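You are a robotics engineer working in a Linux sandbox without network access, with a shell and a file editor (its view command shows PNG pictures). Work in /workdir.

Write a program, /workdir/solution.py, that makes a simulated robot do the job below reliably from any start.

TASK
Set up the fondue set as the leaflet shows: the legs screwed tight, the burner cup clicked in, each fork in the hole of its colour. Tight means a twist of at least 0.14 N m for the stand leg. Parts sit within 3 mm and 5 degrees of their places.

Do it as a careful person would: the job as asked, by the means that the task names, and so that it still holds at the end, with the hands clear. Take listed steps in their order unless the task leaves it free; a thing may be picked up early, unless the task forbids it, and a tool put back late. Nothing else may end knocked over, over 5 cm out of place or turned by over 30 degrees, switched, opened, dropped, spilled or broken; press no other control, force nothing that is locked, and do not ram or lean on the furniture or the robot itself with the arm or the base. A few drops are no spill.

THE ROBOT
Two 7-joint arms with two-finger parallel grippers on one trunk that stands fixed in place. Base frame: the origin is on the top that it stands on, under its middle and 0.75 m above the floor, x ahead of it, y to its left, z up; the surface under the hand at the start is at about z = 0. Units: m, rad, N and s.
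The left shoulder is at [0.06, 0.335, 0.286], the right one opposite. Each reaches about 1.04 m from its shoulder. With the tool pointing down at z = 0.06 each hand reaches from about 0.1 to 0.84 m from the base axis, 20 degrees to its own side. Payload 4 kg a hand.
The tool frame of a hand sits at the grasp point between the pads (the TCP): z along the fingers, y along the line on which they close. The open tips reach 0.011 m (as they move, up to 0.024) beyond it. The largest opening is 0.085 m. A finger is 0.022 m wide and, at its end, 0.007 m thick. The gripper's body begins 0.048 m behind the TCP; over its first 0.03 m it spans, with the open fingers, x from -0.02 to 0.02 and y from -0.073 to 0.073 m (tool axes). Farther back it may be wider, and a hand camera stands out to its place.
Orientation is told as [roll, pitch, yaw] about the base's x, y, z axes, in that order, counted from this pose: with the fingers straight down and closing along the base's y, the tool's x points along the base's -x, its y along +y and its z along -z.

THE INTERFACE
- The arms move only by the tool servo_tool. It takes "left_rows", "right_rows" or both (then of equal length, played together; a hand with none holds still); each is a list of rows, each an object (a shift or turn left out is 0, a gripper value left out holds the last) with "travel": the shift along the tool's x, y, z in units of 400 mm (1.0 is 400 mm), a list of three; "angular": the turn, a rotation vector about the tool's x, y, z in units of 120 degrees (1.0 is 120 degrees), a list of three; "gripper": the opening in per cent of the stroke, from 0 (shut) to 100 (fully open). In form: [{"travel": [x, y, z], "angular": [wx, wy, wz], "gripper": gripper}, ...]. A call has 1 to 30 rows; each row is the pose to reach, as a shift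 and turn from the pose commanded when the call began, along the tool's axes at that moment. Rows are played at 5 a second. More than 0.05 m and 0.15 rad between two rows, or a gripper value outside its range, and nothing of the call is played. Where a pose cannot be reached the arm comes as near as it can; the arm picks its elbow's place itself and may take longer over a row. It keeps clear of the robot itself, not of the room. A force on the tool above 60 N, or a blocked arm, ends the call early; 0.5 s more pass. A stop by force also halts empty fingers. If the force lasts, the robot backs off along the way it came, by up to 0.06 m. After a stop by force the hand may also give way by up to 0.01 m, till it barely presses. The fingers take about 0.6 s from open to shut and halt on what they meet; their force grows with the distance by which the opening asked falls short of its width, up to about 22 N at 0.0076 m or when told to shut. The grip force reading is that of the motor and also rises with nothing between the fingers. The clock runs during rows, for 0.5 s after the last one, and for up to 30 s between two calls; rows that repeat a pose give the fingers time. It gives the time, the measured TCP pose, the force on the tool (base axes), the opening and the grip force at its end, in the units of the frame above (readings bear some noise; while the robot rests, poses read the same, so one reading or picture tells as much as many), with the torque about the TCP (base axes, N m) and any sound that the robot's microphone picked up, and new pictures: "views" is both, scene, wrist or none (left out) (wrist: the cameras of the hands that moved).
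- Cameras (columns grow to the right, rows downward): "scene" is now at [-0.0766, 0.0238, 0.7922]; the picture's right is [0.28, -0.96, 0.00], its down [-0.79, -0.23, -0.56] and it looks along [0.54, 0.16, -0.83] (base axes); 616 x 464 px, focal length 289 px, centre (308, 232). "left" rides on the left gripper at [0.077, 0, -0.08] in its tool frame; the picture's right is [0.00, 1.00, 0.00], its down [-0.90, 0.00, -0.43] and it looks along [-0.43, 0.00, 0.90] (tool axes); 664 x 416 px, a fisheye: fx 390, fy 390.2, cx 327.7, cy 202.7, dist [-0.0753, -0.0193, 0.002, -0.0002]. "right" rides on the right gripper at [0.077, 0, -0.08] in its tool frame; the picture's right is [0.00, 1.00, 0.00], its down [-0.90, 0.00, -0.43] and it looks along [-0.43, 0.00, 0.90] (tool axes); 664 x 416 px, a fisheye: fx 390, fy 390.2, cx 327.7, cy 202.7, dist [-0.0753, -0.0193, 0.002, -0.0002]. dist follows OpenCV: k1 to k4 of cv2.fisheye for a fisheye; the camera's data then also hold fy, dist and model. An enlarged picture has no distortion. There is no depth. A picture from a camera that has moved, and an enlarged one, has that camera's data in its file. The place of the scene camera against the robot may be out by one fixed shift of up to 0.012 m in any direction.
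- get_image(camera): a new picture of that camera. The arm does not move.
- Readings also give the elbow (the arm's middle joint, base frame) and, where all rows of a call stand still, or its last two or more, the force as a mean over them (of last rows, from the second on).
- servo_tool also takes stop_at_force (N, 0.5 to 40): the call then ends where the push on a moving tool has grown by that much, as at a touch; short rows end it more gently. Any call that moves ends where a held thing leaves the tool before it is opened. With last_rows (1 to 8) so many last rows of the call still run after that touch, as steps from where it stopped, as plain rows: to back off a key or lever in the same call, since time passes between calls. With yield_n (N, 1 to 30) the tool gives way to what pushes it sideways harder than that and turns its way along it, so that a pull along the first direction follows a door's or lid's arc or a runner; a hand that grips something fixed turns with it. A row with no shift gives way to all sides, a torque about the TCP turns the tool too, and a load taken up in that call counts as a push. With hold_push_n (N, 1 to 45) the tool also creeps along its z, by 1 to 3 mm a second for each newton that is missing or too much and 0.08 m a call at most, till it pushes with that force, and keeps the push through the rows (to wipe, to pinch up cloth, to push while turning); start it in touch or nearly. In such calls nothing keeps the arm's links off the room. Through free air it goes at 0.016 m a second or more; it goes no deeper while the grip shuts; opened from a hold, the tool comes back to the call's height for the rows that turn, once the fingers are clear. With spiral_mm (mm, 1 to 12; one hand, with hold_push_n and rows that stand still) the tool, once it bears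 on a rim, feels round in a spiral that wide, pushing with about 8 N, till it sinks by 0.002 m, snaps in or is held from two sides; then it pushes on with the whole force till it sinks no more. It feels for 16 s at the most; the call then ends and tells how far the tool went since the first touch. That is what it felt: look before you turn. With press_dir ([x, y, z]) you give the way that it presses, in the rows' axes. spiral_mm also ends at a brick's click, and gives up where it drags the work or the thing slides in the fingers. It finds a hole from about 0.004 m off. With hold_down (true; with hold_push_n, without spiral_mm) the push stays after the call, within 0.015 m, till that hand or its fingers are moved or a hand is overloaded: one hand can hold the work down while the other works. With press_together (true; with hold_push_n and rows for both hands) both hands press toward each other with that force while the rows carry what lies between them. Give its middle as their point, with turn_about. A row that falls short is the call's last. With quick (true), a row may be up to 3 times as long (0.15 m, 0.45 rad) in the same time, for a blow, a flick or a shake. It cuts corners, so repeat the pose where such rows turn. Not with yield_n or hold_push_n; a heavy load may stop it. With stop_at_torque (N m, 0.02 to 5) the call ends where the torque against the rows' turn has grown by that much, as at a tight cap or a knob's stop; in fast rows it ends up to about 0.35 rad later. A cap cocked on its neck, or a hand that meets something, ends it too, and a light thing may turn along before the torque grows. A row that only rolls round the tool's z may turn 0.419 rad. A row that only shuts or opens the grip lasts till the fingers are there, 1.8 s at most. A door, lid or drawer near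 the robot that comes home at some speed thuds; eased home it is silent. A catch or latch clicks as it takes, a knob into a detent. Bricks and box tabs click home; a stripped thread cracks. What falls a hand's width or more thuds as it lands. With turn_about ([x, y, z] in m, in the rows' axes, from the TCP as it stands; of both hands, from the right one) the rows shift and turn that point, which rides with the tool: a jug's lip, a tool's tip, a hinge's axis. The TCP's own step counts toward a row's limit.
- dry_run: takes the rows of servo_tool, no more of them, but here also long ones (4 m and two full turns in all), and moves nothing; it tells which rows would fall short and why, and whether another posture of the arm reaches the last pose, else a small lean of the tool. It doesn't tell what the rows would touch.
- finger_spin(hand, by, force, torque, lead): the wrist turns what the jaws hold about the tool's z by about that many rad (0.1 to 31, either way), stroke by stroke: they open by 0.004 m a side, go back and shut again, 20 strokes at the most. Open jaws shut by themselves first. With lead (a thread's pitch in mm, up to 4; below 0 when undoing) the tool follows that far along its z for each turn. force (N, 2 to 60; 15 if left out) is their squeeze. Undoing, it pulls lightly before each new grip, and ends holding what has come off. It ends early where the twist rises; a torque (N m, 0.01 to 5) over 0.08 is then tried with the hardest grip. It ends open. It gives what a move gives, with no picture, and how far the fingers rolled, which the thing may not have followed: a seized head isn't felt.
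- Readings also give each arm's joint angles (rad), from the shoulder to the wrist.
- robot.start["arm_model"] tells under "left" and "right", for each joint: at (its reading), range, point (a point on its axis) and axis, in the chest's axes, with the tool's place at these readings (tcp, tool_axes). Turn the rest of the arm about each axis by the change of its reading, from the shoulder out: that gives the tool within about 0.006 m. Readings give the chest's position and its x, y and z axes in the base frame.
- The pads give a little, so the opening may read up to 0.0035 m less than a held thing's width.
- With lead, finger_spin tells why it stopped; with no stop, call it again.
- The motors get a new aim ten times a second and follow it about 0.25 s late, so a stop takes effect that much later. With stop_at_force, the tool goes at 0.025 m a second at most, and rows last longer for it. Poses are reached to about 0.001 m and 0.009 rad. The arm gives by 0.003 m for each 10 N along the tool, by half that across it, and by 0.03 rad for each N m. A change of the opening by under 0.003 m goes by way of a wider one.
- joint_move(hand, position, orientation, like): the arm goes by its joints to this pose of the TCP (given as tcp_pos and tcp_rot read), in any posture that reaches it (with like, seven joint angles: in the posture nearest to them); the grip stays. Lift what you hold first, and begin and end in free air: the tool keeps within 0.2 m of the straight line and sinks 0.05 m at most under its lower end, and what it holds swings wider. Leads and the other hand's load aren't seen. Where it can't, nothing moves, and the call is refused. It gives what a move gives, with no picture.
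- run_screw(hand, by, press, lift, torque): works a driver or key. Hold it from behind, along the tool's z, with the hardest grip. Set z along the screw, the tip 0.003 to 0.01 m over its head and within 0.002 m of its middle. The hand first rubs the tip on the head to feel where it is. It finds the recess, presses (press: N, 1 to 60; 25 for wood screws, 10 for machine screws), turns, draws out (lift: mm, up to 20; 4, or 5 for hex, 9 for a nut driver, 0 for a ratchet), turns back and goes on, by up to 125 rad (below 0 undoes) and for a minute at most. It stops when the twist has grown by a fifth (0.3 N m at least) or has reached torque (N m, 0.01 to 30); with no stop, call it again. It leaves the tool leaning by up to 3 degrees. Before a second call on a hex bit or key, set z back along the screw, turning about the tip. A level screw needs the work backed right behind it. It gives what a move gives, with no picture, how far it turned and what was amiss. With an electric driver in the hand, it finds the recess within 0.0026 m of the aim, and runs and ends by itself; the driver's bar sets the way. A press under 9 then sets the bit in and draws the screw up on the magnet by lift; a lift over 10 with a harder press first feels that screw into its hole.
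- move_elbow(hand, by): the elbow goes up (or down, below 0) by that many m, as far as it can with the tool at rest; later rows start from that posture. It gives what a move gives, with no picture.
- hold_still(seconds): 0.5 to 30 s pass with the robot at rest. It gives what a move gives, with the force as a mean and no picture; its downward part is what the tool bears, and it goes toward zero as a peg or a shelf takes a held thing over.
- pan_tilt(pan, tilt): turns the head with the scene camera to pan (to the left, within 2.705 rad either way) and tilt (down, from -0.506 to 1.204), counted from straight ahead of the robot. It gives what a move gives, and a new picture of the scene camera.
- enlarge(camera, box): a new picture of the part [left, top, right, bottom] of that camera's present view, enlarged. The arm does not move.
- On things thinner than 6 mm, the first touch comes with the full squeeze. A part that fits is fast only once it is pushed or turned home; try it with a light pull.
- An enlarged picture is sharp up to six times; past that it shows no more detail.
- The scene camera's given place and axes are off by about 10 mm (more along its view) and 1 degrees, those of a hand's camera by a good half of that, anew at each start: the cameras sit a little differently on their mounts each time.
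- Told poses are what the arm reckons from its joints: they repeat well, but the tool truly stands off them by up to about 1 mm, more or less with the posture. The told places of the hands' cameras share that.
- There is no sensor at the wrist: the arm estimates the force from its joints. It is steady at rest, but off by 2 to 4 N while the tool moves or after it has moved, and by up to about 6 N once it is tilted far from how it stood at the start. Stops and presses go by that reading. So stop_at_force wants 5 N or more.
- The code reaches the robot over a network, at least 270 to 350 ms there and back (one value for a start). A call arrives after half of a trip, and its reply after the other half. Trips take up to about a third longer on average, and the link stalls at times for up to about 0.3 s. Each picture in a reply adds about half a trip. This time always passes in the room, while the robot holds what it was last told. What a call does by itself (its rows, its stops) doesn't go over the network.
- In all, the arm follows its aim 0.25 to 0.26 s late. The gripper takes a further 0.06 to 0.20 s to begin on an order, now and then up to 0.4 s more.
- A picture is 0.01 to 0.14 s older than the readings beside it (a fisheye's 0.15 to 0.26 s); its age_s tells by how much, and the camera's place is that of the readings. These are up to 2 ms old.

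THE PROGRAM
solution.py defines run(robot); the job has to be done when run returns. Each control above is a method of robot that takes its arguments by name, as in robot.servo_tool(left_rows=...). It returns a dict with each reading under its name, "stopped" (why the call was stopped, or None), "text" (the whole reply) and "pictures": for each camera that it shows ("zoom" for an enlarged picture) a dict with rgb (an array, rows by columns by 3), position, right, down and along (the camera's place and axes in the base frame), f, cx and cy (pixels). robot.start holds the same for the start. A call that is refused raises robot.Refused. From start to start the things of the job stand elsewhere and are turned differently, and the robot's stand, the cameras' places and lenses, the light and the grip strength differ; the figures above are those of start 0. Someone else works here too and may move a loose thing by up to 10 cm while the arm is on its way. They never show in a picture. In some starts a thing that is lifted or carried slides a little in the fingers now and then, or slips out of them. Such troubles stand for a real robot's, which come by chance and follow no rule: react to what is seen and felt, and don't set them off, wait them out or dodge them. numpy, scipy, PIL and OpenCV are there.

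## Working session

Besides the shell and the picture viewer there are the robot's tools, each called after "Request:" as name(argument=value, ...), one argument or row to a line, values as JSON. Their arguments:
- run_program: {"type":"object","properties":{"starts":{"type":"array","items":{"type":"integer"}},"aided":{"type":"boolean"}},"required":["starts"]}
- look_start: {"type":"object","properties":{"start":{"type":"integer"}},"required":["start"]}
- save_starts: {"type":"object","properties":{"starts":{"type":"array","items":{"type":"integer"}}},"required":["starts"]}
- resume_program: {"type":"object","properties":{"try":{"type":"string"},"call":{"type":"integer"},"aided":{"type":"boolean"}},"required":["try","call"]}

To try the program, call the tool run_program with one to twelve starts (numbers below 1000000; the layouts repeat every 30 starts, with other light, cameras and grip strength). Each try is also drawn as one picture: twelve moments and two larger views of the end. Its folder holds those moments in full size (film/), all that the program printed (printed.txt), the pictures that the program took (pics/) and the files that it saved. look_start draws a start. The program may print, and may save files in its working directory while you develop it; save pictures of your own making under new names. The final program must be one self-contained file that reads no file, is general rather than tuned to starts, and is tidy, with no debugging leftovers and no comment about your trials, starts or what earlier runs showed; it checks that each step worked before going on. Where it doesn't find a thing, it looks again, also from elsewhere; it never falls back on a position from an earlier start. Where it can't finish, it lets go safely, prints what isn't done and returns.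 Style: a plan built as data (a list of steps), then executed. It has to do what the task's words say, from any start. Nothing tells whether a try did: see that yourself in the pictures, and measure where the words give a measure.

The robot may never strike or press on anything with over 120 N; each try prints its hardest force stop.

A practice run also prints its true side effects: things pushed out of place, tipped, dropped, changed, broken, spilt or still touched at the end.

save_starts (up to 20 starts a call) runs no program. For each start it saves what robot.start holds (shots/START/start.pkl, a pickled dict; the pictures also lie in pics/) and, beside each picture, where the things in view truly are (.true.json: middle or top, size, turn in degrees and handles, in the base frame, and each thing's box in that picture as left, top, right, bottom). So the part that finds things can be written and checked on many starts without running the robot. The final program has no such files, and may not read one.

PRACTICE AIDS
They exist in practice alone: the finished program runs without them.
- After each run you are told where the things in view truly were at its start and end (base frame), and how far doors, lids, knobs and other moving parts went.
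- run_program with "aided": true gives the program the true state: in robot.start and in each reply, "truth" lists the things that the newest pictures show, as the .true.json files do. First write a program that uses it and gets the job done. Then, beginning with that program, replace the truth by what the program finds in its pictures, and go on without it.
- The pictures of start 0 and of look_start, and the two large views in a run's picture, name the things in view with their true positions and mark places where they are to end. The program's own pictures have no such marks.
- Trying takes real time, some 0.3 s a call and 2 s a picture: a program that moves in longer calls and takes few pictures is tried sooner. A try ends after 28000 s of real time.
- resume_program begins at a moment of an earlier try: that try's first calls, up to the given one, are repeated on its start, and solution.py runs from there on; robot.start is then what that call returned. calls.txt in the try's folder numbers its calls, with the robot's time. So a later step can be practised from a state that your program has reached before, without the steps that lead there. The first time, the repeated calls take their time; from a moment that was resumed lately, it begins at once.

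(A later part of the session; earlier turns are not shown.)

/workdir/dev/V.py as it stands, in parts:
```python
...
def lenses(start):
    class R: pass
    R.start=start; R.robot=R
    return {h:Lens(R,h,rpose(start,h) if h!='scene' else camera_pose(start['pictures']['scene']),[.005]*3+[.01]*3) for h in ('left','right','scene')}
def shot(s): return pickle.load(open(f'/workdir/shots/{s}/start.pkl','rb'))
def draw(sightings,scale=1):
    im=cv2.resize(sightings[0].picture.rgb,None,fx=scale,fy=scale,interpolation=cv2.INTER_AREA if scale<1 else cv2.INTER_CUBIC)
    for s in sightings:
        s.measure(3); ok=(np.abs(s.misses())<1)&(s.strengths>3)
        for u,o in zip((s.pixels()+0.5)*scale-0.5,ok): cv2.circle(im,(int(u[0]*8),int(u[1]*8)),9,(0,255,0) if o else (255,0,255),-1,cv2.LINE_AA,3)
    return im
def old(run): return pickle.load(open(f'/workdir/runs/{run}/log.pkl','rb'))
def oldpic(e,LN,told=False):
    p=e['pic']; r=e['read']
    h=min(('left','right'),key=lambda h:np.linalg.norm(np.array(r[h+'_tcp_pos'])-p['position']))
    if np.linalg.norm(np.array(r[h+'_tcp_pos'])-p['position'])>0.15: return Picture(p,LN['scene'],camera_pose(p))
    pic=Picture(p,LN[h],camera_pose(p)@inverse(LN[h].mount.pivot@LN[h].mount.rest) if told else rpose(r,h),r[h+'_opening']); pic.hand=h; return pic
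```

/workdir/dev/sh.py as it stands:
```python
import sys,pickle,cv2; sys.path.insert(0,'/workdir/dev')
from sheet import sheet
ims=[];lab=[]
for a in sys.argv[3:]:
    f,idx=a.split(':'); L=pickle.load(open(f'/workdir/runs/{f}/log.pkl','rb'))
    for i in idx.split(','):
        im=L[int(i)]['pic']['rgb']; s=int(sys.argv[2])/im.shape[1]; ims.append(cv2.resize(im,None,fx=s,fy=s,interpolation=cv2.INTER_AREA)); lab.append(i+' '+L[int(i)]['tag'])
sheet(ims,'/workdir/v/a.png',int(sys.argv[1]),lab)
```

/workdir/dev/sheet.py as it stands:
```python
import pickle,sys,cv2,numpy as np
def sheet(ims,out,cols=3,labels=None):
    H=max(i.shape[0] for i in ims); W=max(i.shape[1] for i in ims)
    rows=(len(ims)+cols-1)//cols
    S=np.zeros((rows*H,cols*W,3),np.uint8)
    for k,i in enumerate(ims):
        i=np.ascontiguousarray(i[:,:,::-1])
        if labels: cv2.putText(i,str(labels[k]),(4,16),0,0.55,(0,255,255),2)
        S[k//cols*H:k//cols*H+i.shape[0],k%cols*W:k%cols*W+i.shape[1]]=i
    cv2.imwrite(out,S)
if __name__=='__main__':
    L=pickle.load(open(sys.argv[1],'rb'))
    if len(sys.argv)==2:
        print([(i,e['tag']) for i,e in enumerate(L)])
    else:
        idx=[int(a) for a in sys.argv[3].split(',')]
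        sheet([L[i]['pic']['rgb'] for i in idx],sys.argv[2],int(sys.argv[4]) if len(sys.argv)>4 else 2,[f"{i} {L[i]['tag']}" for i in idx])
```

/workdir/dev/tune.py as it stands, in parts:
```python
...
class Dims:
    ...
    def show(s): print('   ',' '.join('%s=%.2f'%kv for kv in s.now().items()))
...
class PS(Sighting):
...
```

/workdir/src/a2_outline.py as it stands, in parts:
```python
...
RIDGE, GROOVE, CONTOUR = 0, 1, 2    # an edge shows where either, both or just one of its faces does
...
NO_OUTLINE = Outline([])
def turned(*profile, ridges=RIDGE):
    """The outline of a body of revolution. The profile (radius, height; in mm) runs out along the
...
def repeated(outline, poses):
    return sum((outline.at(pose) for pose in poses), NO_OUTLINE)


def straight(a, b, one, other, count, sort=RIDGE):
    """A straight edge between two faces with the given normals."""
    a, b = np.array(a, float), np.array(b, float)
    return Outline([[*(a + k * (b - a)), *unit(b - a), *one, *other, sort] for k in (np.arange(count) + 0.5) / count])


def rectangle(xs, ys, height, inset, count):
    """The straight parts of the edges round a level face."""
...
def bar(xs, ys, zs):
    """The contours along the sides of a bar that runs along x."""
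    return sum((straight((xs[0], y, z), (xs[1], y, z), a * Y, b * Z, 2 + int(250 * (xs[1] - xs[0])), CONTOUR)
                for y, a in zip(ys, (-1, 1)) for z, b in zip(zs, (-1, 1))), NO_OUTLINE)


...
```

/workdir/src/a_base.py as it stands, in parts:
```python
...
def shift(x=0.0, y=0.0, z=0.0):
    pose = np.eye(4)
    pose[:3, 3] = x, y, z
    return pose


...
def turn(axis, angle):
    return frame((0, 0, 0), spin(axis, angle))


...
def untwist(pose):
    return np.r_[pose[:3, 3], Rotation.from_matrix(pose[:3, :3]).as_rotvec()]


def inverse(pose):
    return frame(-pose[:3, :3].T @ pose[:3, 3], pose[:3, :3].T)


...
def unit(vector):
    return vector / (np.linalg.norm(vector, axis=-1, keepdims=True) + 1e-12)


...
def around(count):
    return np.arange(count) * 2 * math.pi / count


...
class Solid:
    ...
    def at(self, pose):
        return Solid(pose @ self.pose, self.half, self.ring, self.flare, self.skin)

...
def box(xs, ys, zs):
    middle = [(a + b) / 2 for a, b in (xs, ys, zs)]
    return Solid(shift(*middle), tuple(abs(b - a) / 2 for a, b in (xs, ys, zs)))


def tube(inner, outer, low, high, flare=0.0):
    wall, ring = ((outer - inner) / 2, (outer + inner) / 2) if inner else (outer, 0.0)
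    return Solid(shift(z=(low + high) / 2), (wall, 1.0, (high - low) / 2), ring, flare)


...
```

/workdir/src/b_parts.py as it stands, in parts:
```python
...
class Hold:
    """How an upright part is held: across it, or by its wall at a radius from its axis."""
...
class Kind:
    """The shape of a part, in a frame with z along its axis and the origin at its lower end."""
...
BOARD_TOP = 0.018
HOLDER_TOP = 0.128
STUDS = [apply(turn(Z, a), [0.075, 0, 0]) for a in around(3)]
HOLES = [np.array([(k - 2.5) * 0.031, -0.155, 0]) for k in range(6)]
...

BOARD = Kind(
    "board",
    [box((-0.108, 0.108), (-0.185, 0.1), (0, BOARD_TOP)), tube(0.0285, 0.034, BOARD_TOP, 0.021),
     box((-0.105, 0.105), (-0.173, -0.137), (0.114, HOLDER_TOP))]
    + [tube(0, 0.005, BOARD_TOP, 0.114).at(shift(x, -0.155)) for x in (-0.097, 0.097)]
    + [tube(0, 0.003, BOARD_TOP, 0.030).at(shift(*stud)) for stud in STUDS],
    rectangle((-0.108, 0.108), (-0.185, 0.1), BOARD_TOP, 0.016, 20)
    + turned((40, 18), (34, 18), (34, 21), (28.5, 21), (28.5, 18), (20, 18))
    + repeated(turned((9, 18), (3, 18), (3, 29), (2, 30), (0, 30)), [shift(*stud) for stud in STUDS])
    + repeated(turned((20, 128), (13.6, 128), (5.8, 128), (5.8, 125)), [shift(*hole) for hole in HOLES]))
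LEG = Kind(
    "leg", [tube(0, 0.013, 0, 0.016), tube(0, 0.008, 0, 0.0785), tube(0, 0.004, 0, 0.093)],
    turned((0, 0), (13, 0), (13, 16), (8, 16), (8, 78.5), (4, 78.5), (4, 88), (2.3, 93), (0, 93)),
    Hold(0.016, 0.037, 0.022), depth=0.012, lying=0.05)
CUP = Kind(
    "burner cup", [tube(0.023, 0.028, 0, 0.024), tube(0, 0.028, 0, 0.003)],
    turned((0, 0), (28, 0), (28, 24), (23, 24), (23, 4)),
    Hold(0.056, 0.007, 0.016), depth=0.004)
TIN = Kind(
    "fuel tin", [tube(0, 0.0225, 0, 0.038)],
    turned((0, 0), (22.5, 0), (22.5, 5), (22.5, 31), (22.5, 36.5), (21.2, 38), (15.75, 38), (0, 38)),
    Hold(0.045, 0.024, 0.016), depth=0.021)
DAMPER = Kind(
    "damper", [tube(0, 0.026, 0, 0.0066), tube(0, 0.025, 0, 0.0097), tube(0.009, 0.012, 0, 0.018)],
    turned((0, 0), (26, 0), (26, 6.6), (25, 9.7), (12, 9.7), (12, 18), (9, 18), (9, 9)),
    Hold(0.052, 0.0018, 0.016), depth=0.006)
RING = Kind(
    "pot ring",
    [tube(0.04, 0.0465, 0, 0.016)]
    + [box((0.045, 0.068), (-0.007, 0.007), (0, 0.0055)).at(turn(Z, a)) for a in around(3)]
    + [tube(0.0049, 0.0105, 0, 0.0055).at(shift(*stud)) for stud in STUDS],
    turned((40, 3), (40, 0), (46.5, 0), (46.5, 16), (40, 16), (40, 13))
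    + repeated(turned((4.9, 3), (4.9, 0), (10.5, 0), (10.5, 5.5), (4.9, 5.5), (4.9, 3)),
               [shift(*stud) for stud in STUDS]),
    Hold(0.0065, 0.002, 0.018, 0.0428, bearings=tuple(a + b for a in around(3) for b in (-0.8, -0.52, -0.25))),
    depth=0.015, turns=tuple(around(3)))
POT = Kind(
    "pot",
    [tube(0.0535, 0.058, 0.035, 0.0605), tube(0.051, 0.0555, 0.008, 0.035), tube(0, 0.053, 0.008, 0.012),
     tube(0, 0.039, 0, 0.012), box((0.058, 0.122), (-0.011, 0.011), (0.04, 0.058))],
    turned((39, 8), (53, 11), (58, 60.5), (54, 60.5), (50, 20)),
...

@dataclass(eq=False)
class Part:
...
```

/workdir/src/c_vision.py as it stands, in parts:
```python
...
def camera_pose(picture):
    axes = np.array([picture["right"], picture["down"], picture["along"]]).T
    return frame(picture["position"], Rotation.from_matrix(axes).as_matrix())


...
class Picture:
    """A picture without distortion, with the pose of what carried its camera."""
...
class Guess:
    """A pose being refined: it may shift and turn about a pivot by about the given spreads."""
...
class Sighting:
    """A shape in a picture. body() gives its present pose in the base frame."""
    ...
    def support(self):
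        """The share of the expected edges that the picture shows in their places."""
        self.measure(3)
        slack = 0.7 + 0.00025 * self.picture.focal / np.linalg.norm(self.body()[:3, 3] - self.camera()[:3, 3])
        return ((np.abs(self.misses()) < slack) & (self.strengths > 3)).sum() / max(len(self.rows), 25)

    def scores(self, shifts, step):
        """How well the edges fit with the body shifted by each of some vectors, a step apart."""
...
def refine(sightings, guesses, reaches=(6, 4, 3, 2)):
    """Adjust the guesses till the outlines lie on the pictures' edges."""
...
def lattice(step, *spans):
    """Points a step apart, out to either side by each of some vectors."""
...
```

View /workdir/v/a.png

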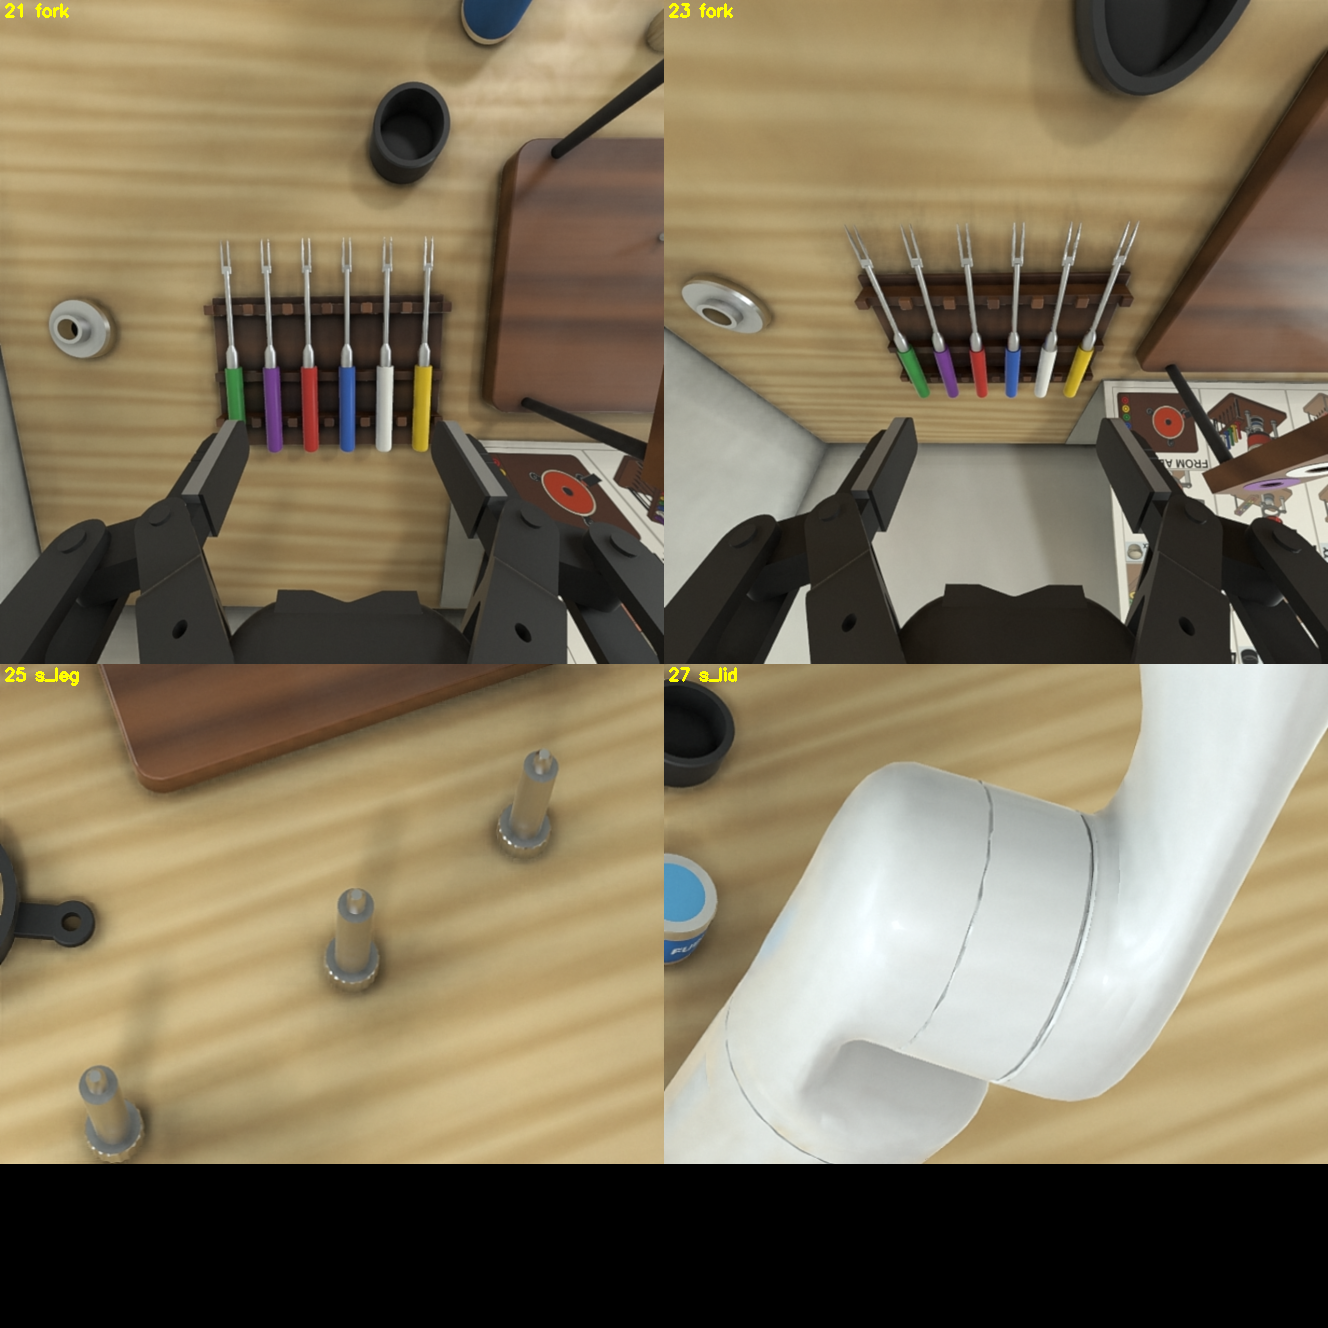

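```bash
cd /workdir && python3 - <<'E'
s=open('/workdir/src/b_parts.py').read()
a=s.index('BOARD = Kind('); b=s.index('@dataclass(eq=False)')
new='''BOARD = Kind(
    "board",
    [box((-0.1075, 0.1075), (-0.1845, 0.099), (0, 0.0165)), tube(0.029, 0.0335, BOARD_TOP, 0.0218),
     box((-0.105, 0.105), (-0.173, -0.137), (0.114, HOLDER_TOP))]
    + [tube(0, 0.005, BOARD_TOP, 0.114).at(shift(x, -0.155)) for x in (-0.097, 0.097)]
    + [tube(0, 0.003, BOARD_TOP, 0.028).at(shift(*stud)) for stud in STUDS],
    rectangle((-0.1077, 0.1077), (-0.1846, 0.0988), 0.0165, 0.016, 20)
    + turned((40, 18), (34, 18), (33.5, 22), (29.8, 22), (28.5, 19.5), (28.5, 18), (20, 18), ridges=CONTOUR)
    + repeated(turned((9, 18), (3, 18), (3, 27.5), (1.9, 30), (0, 30), ridges=CONTOUR), [shift(*s) for s in STUDS])
    + repeated(turned((20, 128.4), (13.6, 128.4), (5.9, 128.4), (5.9, 125)), [shift(*hole) for hole in HOLES]))
LEG = Kind(
    "leg", [tube(0, 0.0126, 0, 0.014), tube(0, 0.008, 0, 0.08), tube(0, 0.004, 0, 0.089), tube(0, 0.0025, 0, 0.093)],
    turned((0, 0), (13, 0), (12.3, 14), (8, 14), (8, 80), (4, 80), (4, 87.8), (2.4, 93), (0, 93)),
    Hold(0.016, 0.037, 0.022), depth=0.012, lying=0.05)
CUP = Kind(
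    "burner cup", [tube(0.023, 0.0277, 0, 0.024), tube(0, 0.027, 0, 0.004)],
    turned((0, 0), (27.4, 0), (27.9, 23.9), (23.1, 23.9), (23.1, 20)),
    Hold(0.056, 0.007, 0.016), depth=0.004)
TIN = Kind(
    "fuel tin", [tube(0, 0.0224, 0, 0.037)],
    turned((0, 1), (22.4, 1), (22.4, 4.5), (22.4, 30.5), (22.4, 36)) + turned((22.4, 37), (21.3, 38), (15.9, 38), (0, 38)),
    Hold(0.045, 0.024, 0.016), depth=0.021)
DAMPER = Kind(
    "damper", [tube(0, 0.026, 0, 0.007), tube(0, 0.025, 0, 0.01), tube(0.009, 0.012, 0, 0.018)],
    turned((0, 0), (26.1, 0), (26.1, 7), (25, 10), (13, 10)) + turned((11, 18), (8.9, 18), (8.9, 15)),
    Hold(0.052, 0.0018, 0.016), depth=0.006)
RING = Kind(
    "pot ring",
    [tube(0.043, 0.049, 0, 0.016)]
    + [box((0.047, 0.068), (-0.008, 0.008), (0, 0.005)).at(turn(Z, a)) for a in around(3)]
    + [tube(0.0047, 0.0108, 0, 0.005).at(shift(*stud)) for stud in STUDS],
    turned((43, 3), (43, 0), (49, 0), (49, 15.8), (43, 15.8), (43, 13), ridges=CONTOUR)
    + repeated(turned((4.7, 3), (4.7, 0), (10.9, 0), (10.9, 5.2), (4.7, 5.2), (4.7, 3), ridges=CONTOUR).at(shift(0.075))
               + bar((0.051, 0.065), (-0.008, 0.008), (0.0005, 0.005)), [turn(Z, a) for a in around(3)]),
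    Hold(0.006, 0.002, 0.018, 0.046, bearings=tuple(a + b for a in around(3) for b in (-0.8, -0.52, -0.25))),
    depth=0.015, turns=tuple(around(3)))
POT = Kind(
    "pot",
    [tube(0.052, 0.056, 0.012, 0.061, flare=0.08), tube(0, 0.052, 0.009, 0.013), tube(0, 0.042, 0, 0.012),
     box((0.058, 0.122), (-0.0095, 0.0095), (0.0422, 0.0565))],
    turned((42, 9), (54.2, 13), (58, 61), (53.9, 61), (53.5, 56)) + bar((0.072, 0.115), (-0.0095, 0.0095), (0.0422, 0.0565)),
    Hold(0.004, 0.04, 0.02, 0.0553, 0.08), depth=0.008, turns=(0.0,))
CROCK = Kind(
    "crock",
    [tube(0.0494, 0.0532, 0.045, 0.058), tube(0.05, 0.059, 0.0464, 0.0497), tube(0.0445, 0.049, 0, 0.046, flare=0.17),
     tube(0, 0.043, 0, 0.005)],
    turned((52, 46.4), (59, 46.4), (59, 49.7), (53.2, 49.7), (53.2, 58), (49.4, 58), (49.4, 55)),
    Hold(0.0094, 0.044, 0.016, 0.0541), depth=0.046)
LID = Kind(
    "lid", [tube(0, 0.0535, 0.006, 0.009), tube(0, 0.048, 0, 0.009), tube(0, 0.006, 0, 0.025), tube(0, 0.0115, 0.025, 0.036)],
    turned((48, 6), (53.9, 6), (53.9, 9), (12, 11), ridges=CONTOUR)
    + turned((6, 25.3), (11.8, 25.3), (11.8, 34.6), (9.9, 37), (0, 37), ridges=CONTOUR),
    Hold(0.024, 0.018, 0.02), depth=0.006)
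FORK = Kind(
    "fork",
    [tube(0, 0.0037, 0, 0.022), tube(0, 0.0017, 0, 0.09), tube(0, 0.0042, 0.09, 0.101), tube(0, 0.006, 0.101, 0.175)],
    turned((1.8, 24), (1.8, 82), (4.2, 89.5), (4.2, 101), (6.5, 101), (5.9, 174.5), (0, 177), ridges=CONTOUR),
    Hold(0.013, 0.125, 0.007), depth=0.101, lying=0.129)


'''
open('/workdir/src/b_parts.py','w').write(s[:a]+new+s[b:])
E
cd dev && cat > g5.py <<'E'
from tune import *
def leaf(w,d,h,e):
    w,d,h,e=np.array([w,d,h,e])/1e3; n=unit(np.array([-h,0,d]))
    return straight((0,-w,e),(0,w,e),n,n,40)+straight((d,-w,h),(d,w,h),n,n,30)+sum((straight((0,y,0),(d,y,h),n,n,30) for y in (-w,w)),NO_OUTLINE)
ims=[];SS=[];GG=[]
vals=np.zeros(4)
for k in range(30):
    st=shot(k); LN=lenses(st); p=st['pictures']['scene']; pic=Picture(p,LN['scene'],camera_pose(p)); t=time.process_time()
    best=[]
    sh=lattice(.006,.16*X,.36*Y)
    for yaw in np.arange(-.3,.31,.1):
        pose=shift(.4,0)@turn(Z,yaw); s=Sighting(pic,BOARD.outline,lambda:pose,BOARD.solids); sc=s.scores(sh,.006); best.append((sc.max(),shift(*sh[sc.argmax()])@pose))
    sc,pose=max(best,key=lambda b:b[0]); g=Guess(pose,[.02,.02,.01,0,0,.1]); s=Sighting(pic,BOARD.outline,lambda g=g:g.pose,BOARD.solids); refine([s],[g],(4,3,2,2))
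    D=Dims(leaf,spread=20,w=220,d=110,h=266,e=0); D.values=vals; D.spreads[2:]=0
    best=[]; sh=lattice(.005,.05*X,.12*Y)
    for yaw in np.arange(-.15,.16,.05):
        pose=g.pose@shift(.13,-.02)@turn(Z,yaw); l=PS(pic,D,lambda:pose,[],[x.at(g.pose) for x in BOARD.solids]); c=l.scores(sh,.005); best.append((c.max(),shift(*sh[c.argmax()])@pose))
    c,pose=max(best,key=lambda b:b[0]); gl=Guess(pose,[.02,.02,0,0,0,.1]); l=PS(pic,D,lambda gl=gl:gl.pose,[],[x.at(g.pose) for x in BOARD.solids]); refine([l],[gl],(4,3,2,2))
    SS.append((s,l)); GG.append((g,gl))
    print(k,round(sc,2),untwist(g.pose)[[0,1,2,5]]*1000,round(s.support(),2),'leaf',round(c,2),untwist(inverse(g.pose)@gl.pose)[[0,1,5]]*1000,round(l.support(),2),round(time.process_time()-t,2))
refine([l for s,l in SS],[gl for g,gl in GG]+[D],(6,4,3,2)); D.show()
sheet([draw(list(x))[30:300,130:500] for x in SS[:20]],'../v/a.png',5)
E
python3 g5.py
```

```text
0 0.45 [406.12 124.52  -7.85  25.21] 0.91 leaf 0.32 [ 181.87    6.42 -150.04] 0.44 0.32
1 0.45 [386.39 160.43  -5.61   0.92] 0.87 leaf 0.28 [ 180.55  -30.67 -100.8 ] 0.48 0.28
2 0.45 [388.7  -46.19  -1.82   7.8 ] 0.88 leaf 0.34 [143.29 -18.24 -29.75] 0.5 0.29
3 0.38 [ 381.97 -162.85    5.49    3.76] 0.9 leaf 0.34 [145.47  -2.72 -31.13] 0.53 0.28
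4 0.43 [384.11 -52.36  12.63 -14.03] 0.91 leaf 0.34 [137.74 -21.46  -3.85] 0.54 0.29
5 0.4 [401.71 -10.94 -22.06  -5.15] 0.92 leaf 0.33 [136.68 -23.86  -4.97] 0.46 0.28
6 0.46 [401.06 -60.26   3.38  14.62] 0.9 leaf 0.33 [165.06  15.5  -72.11] 0.54 0.27
7 0.38 [403.59 -73.31   9.95  11.06] 0.89 leaf 0.4 [170.12 -16.09 125.43] 0.5 0.28
8 0.49 [373.84 124.23  -6.29  16.33] 0.86 leaf 0.42 [141.75 -15.04 -14.85] 0.52 0.29
9 0.45 [398.29  34.83  -4.01  29.37] 0.88 leaf 0.35 [122.44 -20.84 -76.34] 0.52 0.29
10 0.42 [ 376.87 -154.79   -4.61   14.43] 0.89 leaf 0.36 [162.97   0.25  94.07] 0.52 0.27
11 0.43 [398.5    8.57   5.22 -10.78] 0.92 leaf 0.3 [173.29  -2.05  59.66] 0.52 0.26
12 0.45 [403.04 -49.96  -0.88  -0.42] 0.9 leaf 0.34 [169.9  -62.43  94.08] 0.5 0.27
13 0.43 [388.04  52.23  -6.81  -9.89] 0.89 leaf 0.29 [135.95 -32.18  -1.52] 0.48 0.28
14 0.37 [393.05 -75.57  14.08   3.02] 0.93 leaf 0.4 [141.19 -23.67   4.15] 0.67 0.29
15 0.43 [391.01  48.69 -17.55  19.17] 0.89 leaf 0.32 [137.14 -18.42 -58.4 ] 0.37 0.28
16 0.32 [341.64  97.48  33.62  12.31] 0.86 leaf 0.4 [178.05  -6.7   -3.58] 0.52 0.28
17 0.46 [395.99 -62.03  -0.04  15.87] 0.91 leaf 0.34 [144.02 -34.29 -18.31] 0.57 0.27
18 0.48 [392.63 103.04   4.93 -10.99] 0.88 leaf 0.27 [136.78 -31.41  -7.21] 0.44 0.28
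19 0.42 [337.05  99.17   2.11  24.04] 0.86 leaf 0.36 [178.01  -8.82  -0.95] 0.61 0.3
20 0.42 [348.27 -34.88  -7.09  13.69] 0.88 leaf 0.48 [136.52 -24.27   0.02] 0.68 0.28
21 0.48 [407.15 -56.56  11.28  20.39] 0.89 leaf 0.35 [152.63 -35.31   2.82] 0.67 0.28
22 0.48 [404.45 133.79   4.91  -2.13] 0.9 leaf 0.32 [138.86   0.71   1.71] 0.6 0.28
23 0.48 [383.02  30.7   -3.27   7.59] 0.91 leaf 0.33 [137.24 -24.08  -0.84] 0.49 0.29
24 0.46 [409.79 130.28  14.31  -5.12] 0.88 leaf 0.35 [175.69  -6.86  48.4 ] 0.56 0.3
25 0.33 [391.15 -25.98  20.15   2.16] 0.89 leaf 0.38 [179.88 -12.29   0.63] 0.63 0.29
26 0.46 [354.97  88.61  -1.12  21.45] 0.92 leaf 0.34 [138.13 -24.61   1.74] 0.48 0.29
27 0.39 [411.3   53.52  14.94  15.08] 0.82 leaf 0.38 [176.77 -90.16  98.2 ] 0.58 0.28
28 0.4 [408.    37.09   8.28   5.9 ] 0.91 leaf 0.33 [178.55   9.55  71.51] 0.49 0.29
29 0.42 [350.98 189.34   2.85 -13.23] 0.85 leaf 0.35 [ 178.13   13.84 -153.4 ] 0.48 0.29
    w=218.87 d=106.64 h=266.00 e=0.00
```

View /workdir/v/a.png

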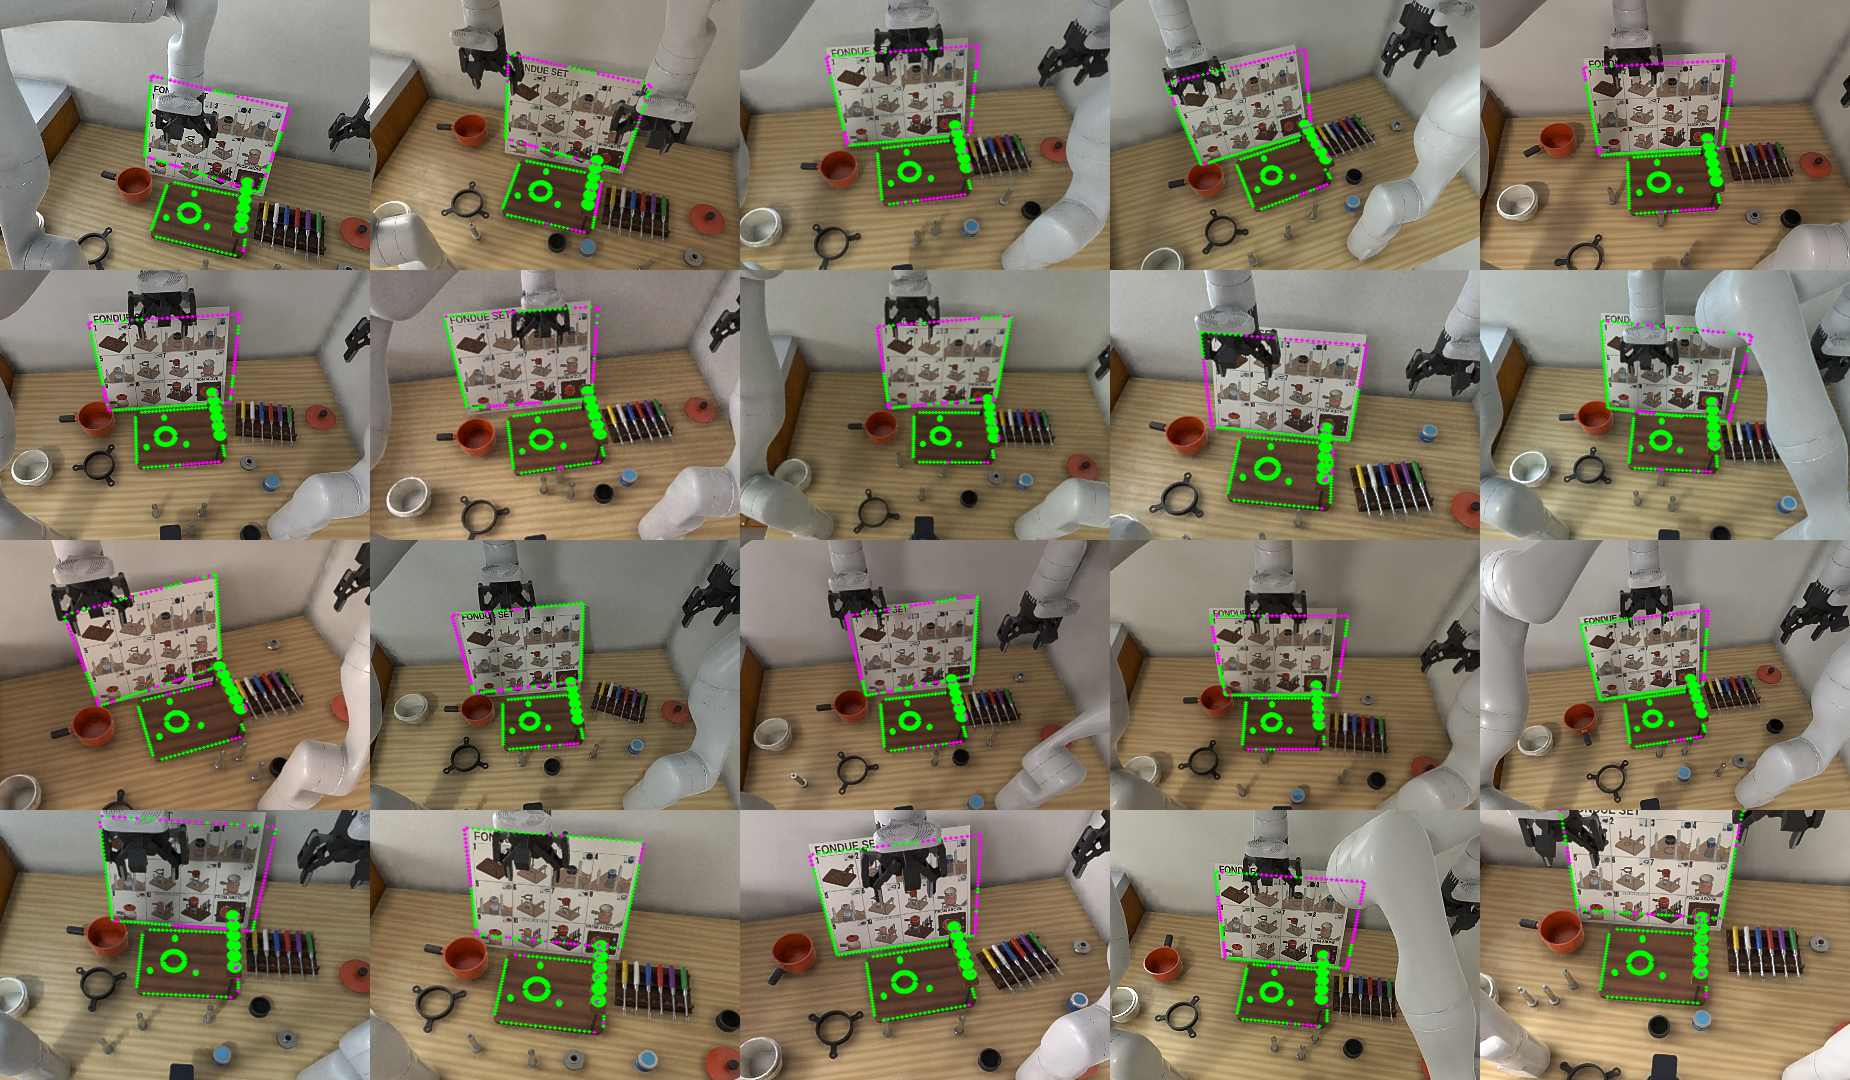

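```bash
cd /workdir && python3 dev/sh.py 3 616 005_start3:24,28,29,30,32,34; cat dev/tri.py | head -30; grep -h leaflet runs/*/printed.txt runs/*/out.txt 2>/dev/null | head -5 | cut -c1-600
```

```text
import sys; sys.path.insert(0,'/workdir/dev')
from vis0 import *
C=pickle.load(open('/workdir/dev/cam3.pkl','rb'))
def V(e,c):
    v=View(e['pic']); v.set(np.array([C[c+k] for k in 'xyzabc'])); return v
def tri(*obs):
    A=0;b=0
    for v,uv in obs:
        d=v.back(uv,0)-v.p; d/=np.linalg.norm(d); M=np.eye(3)-np.outer(d,d); A=A+M; b=b+M@v.p
    P=np.linalg.solve(A,b); return np.round(P*1000,1),[np.round(v.project(P)[0]-uv,1) for v,uv in obs]
if __name__=='__main__':
    L=pickle.load(open('/workdir/runs/006_start3/log.pkl','rb')); a=V(L[13],'R'); b=V(L[15],'R')
    for n,u,w in (('peg1',(438,244),(464,390)),('peg2',(433,495),(235,463)),('corner',(92,219),(366,14)),('mid',(97,395),(171,107)),('tipblue',(394,88),(586,298)),('endblue',(392,563),(160,455))): print(n,tri((a,u),(b,w)))
    L5=pickle.load(open('/workdir/runs/005_start3/log.pkl','rb'))
    from sheet import sheet
    sheet([L5[i]['pic']['rgb'] for i in (1,3,5,9)],'/workdir/v/a.png',2)
```

View /workdir/v/a.png

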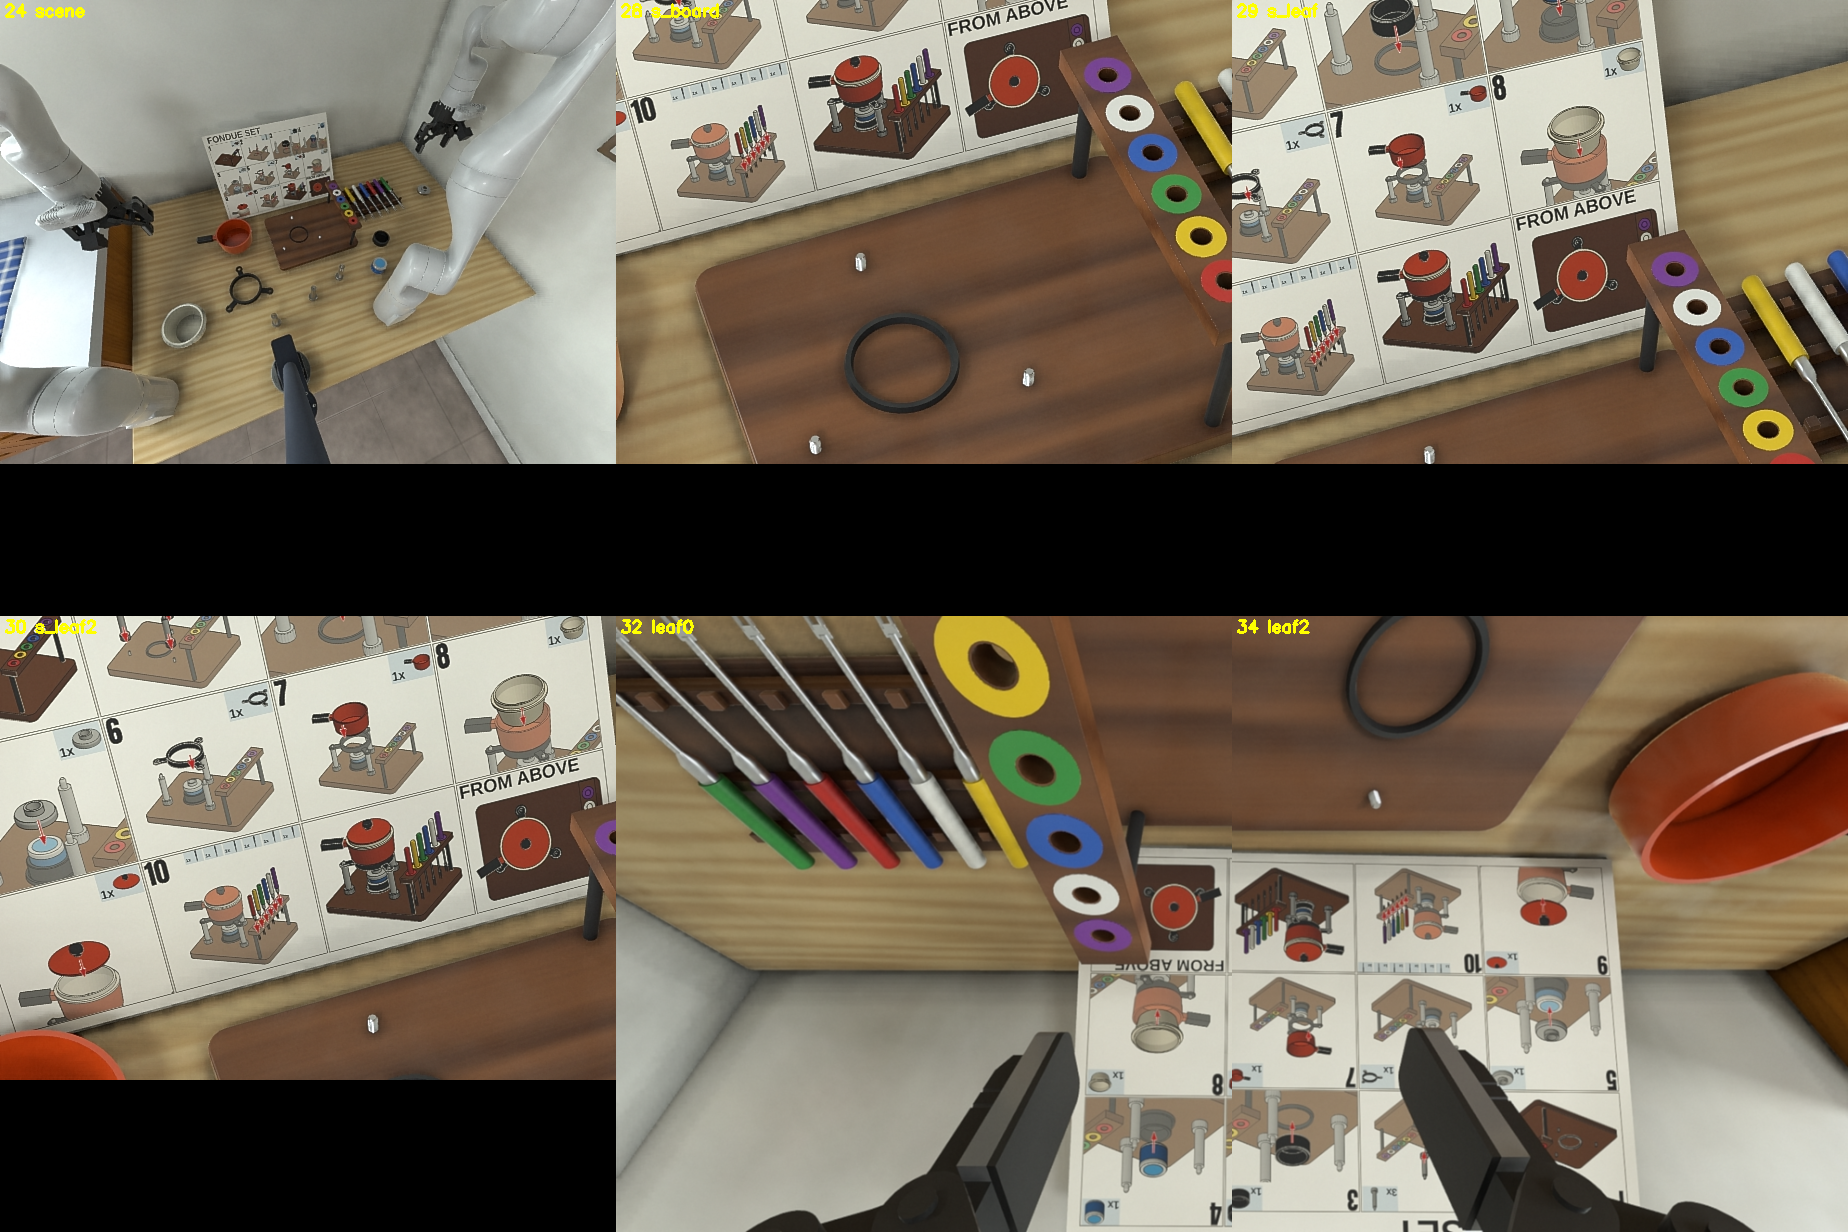

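```bash
cd /workdir/dev && cat > g6.py <<'E'
from tune import *
L=old('006_start3'); L5=old('005_start3')
LN=lenses(shot(3)); M=[LN['left'].mount,LN['right'].mount]
for m,v in zip(M,pickle.load(open('m3.pkl','rb'))): m.values[:]=v
B=shift(.3947,-.1604); sm=LN['scene'].mount; sm.spreads[:]=[.012]*3+[.015]*3
P=[oldpic(L5[i],LN) for i in (24,28,29,30)]
S=[Sighting(p,BOARD.outline,lambda:B,BOARD.solids) for p in P[:2]]
sh=lattice(.002,.04*X,.04*Y); sm.values[:3]=-P[0].carrier[:3,:3].T@sh[S[1].scores(sh,.002).argmax()]
refine(S,[sm],(8,6,4,3,2)); print(sm.values*1000,[s.support() for s in S])
def ray(p,u): return p.pose[:3,3],p.pose[:3,:3]@np.r_[(np.array(u)-p.centre)/p.focal,1]
for u,z in (((203,124),.266),((327,112),.266),((222,222),0)):
    o,d=ray(P[0],u); print(o+d*(z-o[2])/d[2])
def leaf(w,d,h,e):
    w,d,h,e=np.array([w,d,h,e])/1e3; n=unit(np.array([-h,0,d]))
    return straight((0,-w,e),(0,w,e),n,n,40)+straight((d,-w,h),(d,w,h),n,n,30)+sum((straight((0,y,0),(d,y,h),n,n,30) for y in (-w,w)),NO_OUTLINE)
D=Dims(leaf,spread=20,w=205,d=105,h=266,e=0); g=Guess(shift(.53,-.156)@turn(Z,-.017),[.02,.02,0,0,0,.05])
P+=[oldpic(L5[i],LN) for i in (32,34,21)]+[oldpic(L[i],LN) for i in (3,7,25)]
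S2=[PS(p,D,lambda:g.pose,[],p.fingers+[x.at(B) for x in BOARD.solids]) for p in P]
for _ in range(2): refine(S2,[g,D],(12,8,6,4,3,2)); D.show(); print(untwist(g.pose))
sheet([draw([s]) for s in (S2[0],S2[3],S2[4],S2[5],S2[6],S2[9])],'../v/a.png',3)
E
python3 g6.py
```

```text
[-17.11   0.49  10.63   7.86  11.24   3.09] [np.float64(0.9017199017199017), np.float64(0.8983516483516484)]
[0.75 0.04 0.27]
[ 0.68 -0.37  0.27]
[0.55 0.08 0.  ]
    w=211.00 d=136.97 h=239.13 e=1.13
[ 0.54 -0.15  0.    0.    0.   -0.02]
    w=210.64 d=137.75 h=240.35 e=6.90
[ 0.54 -0.15  0.    0.    0.   -0.02]
```

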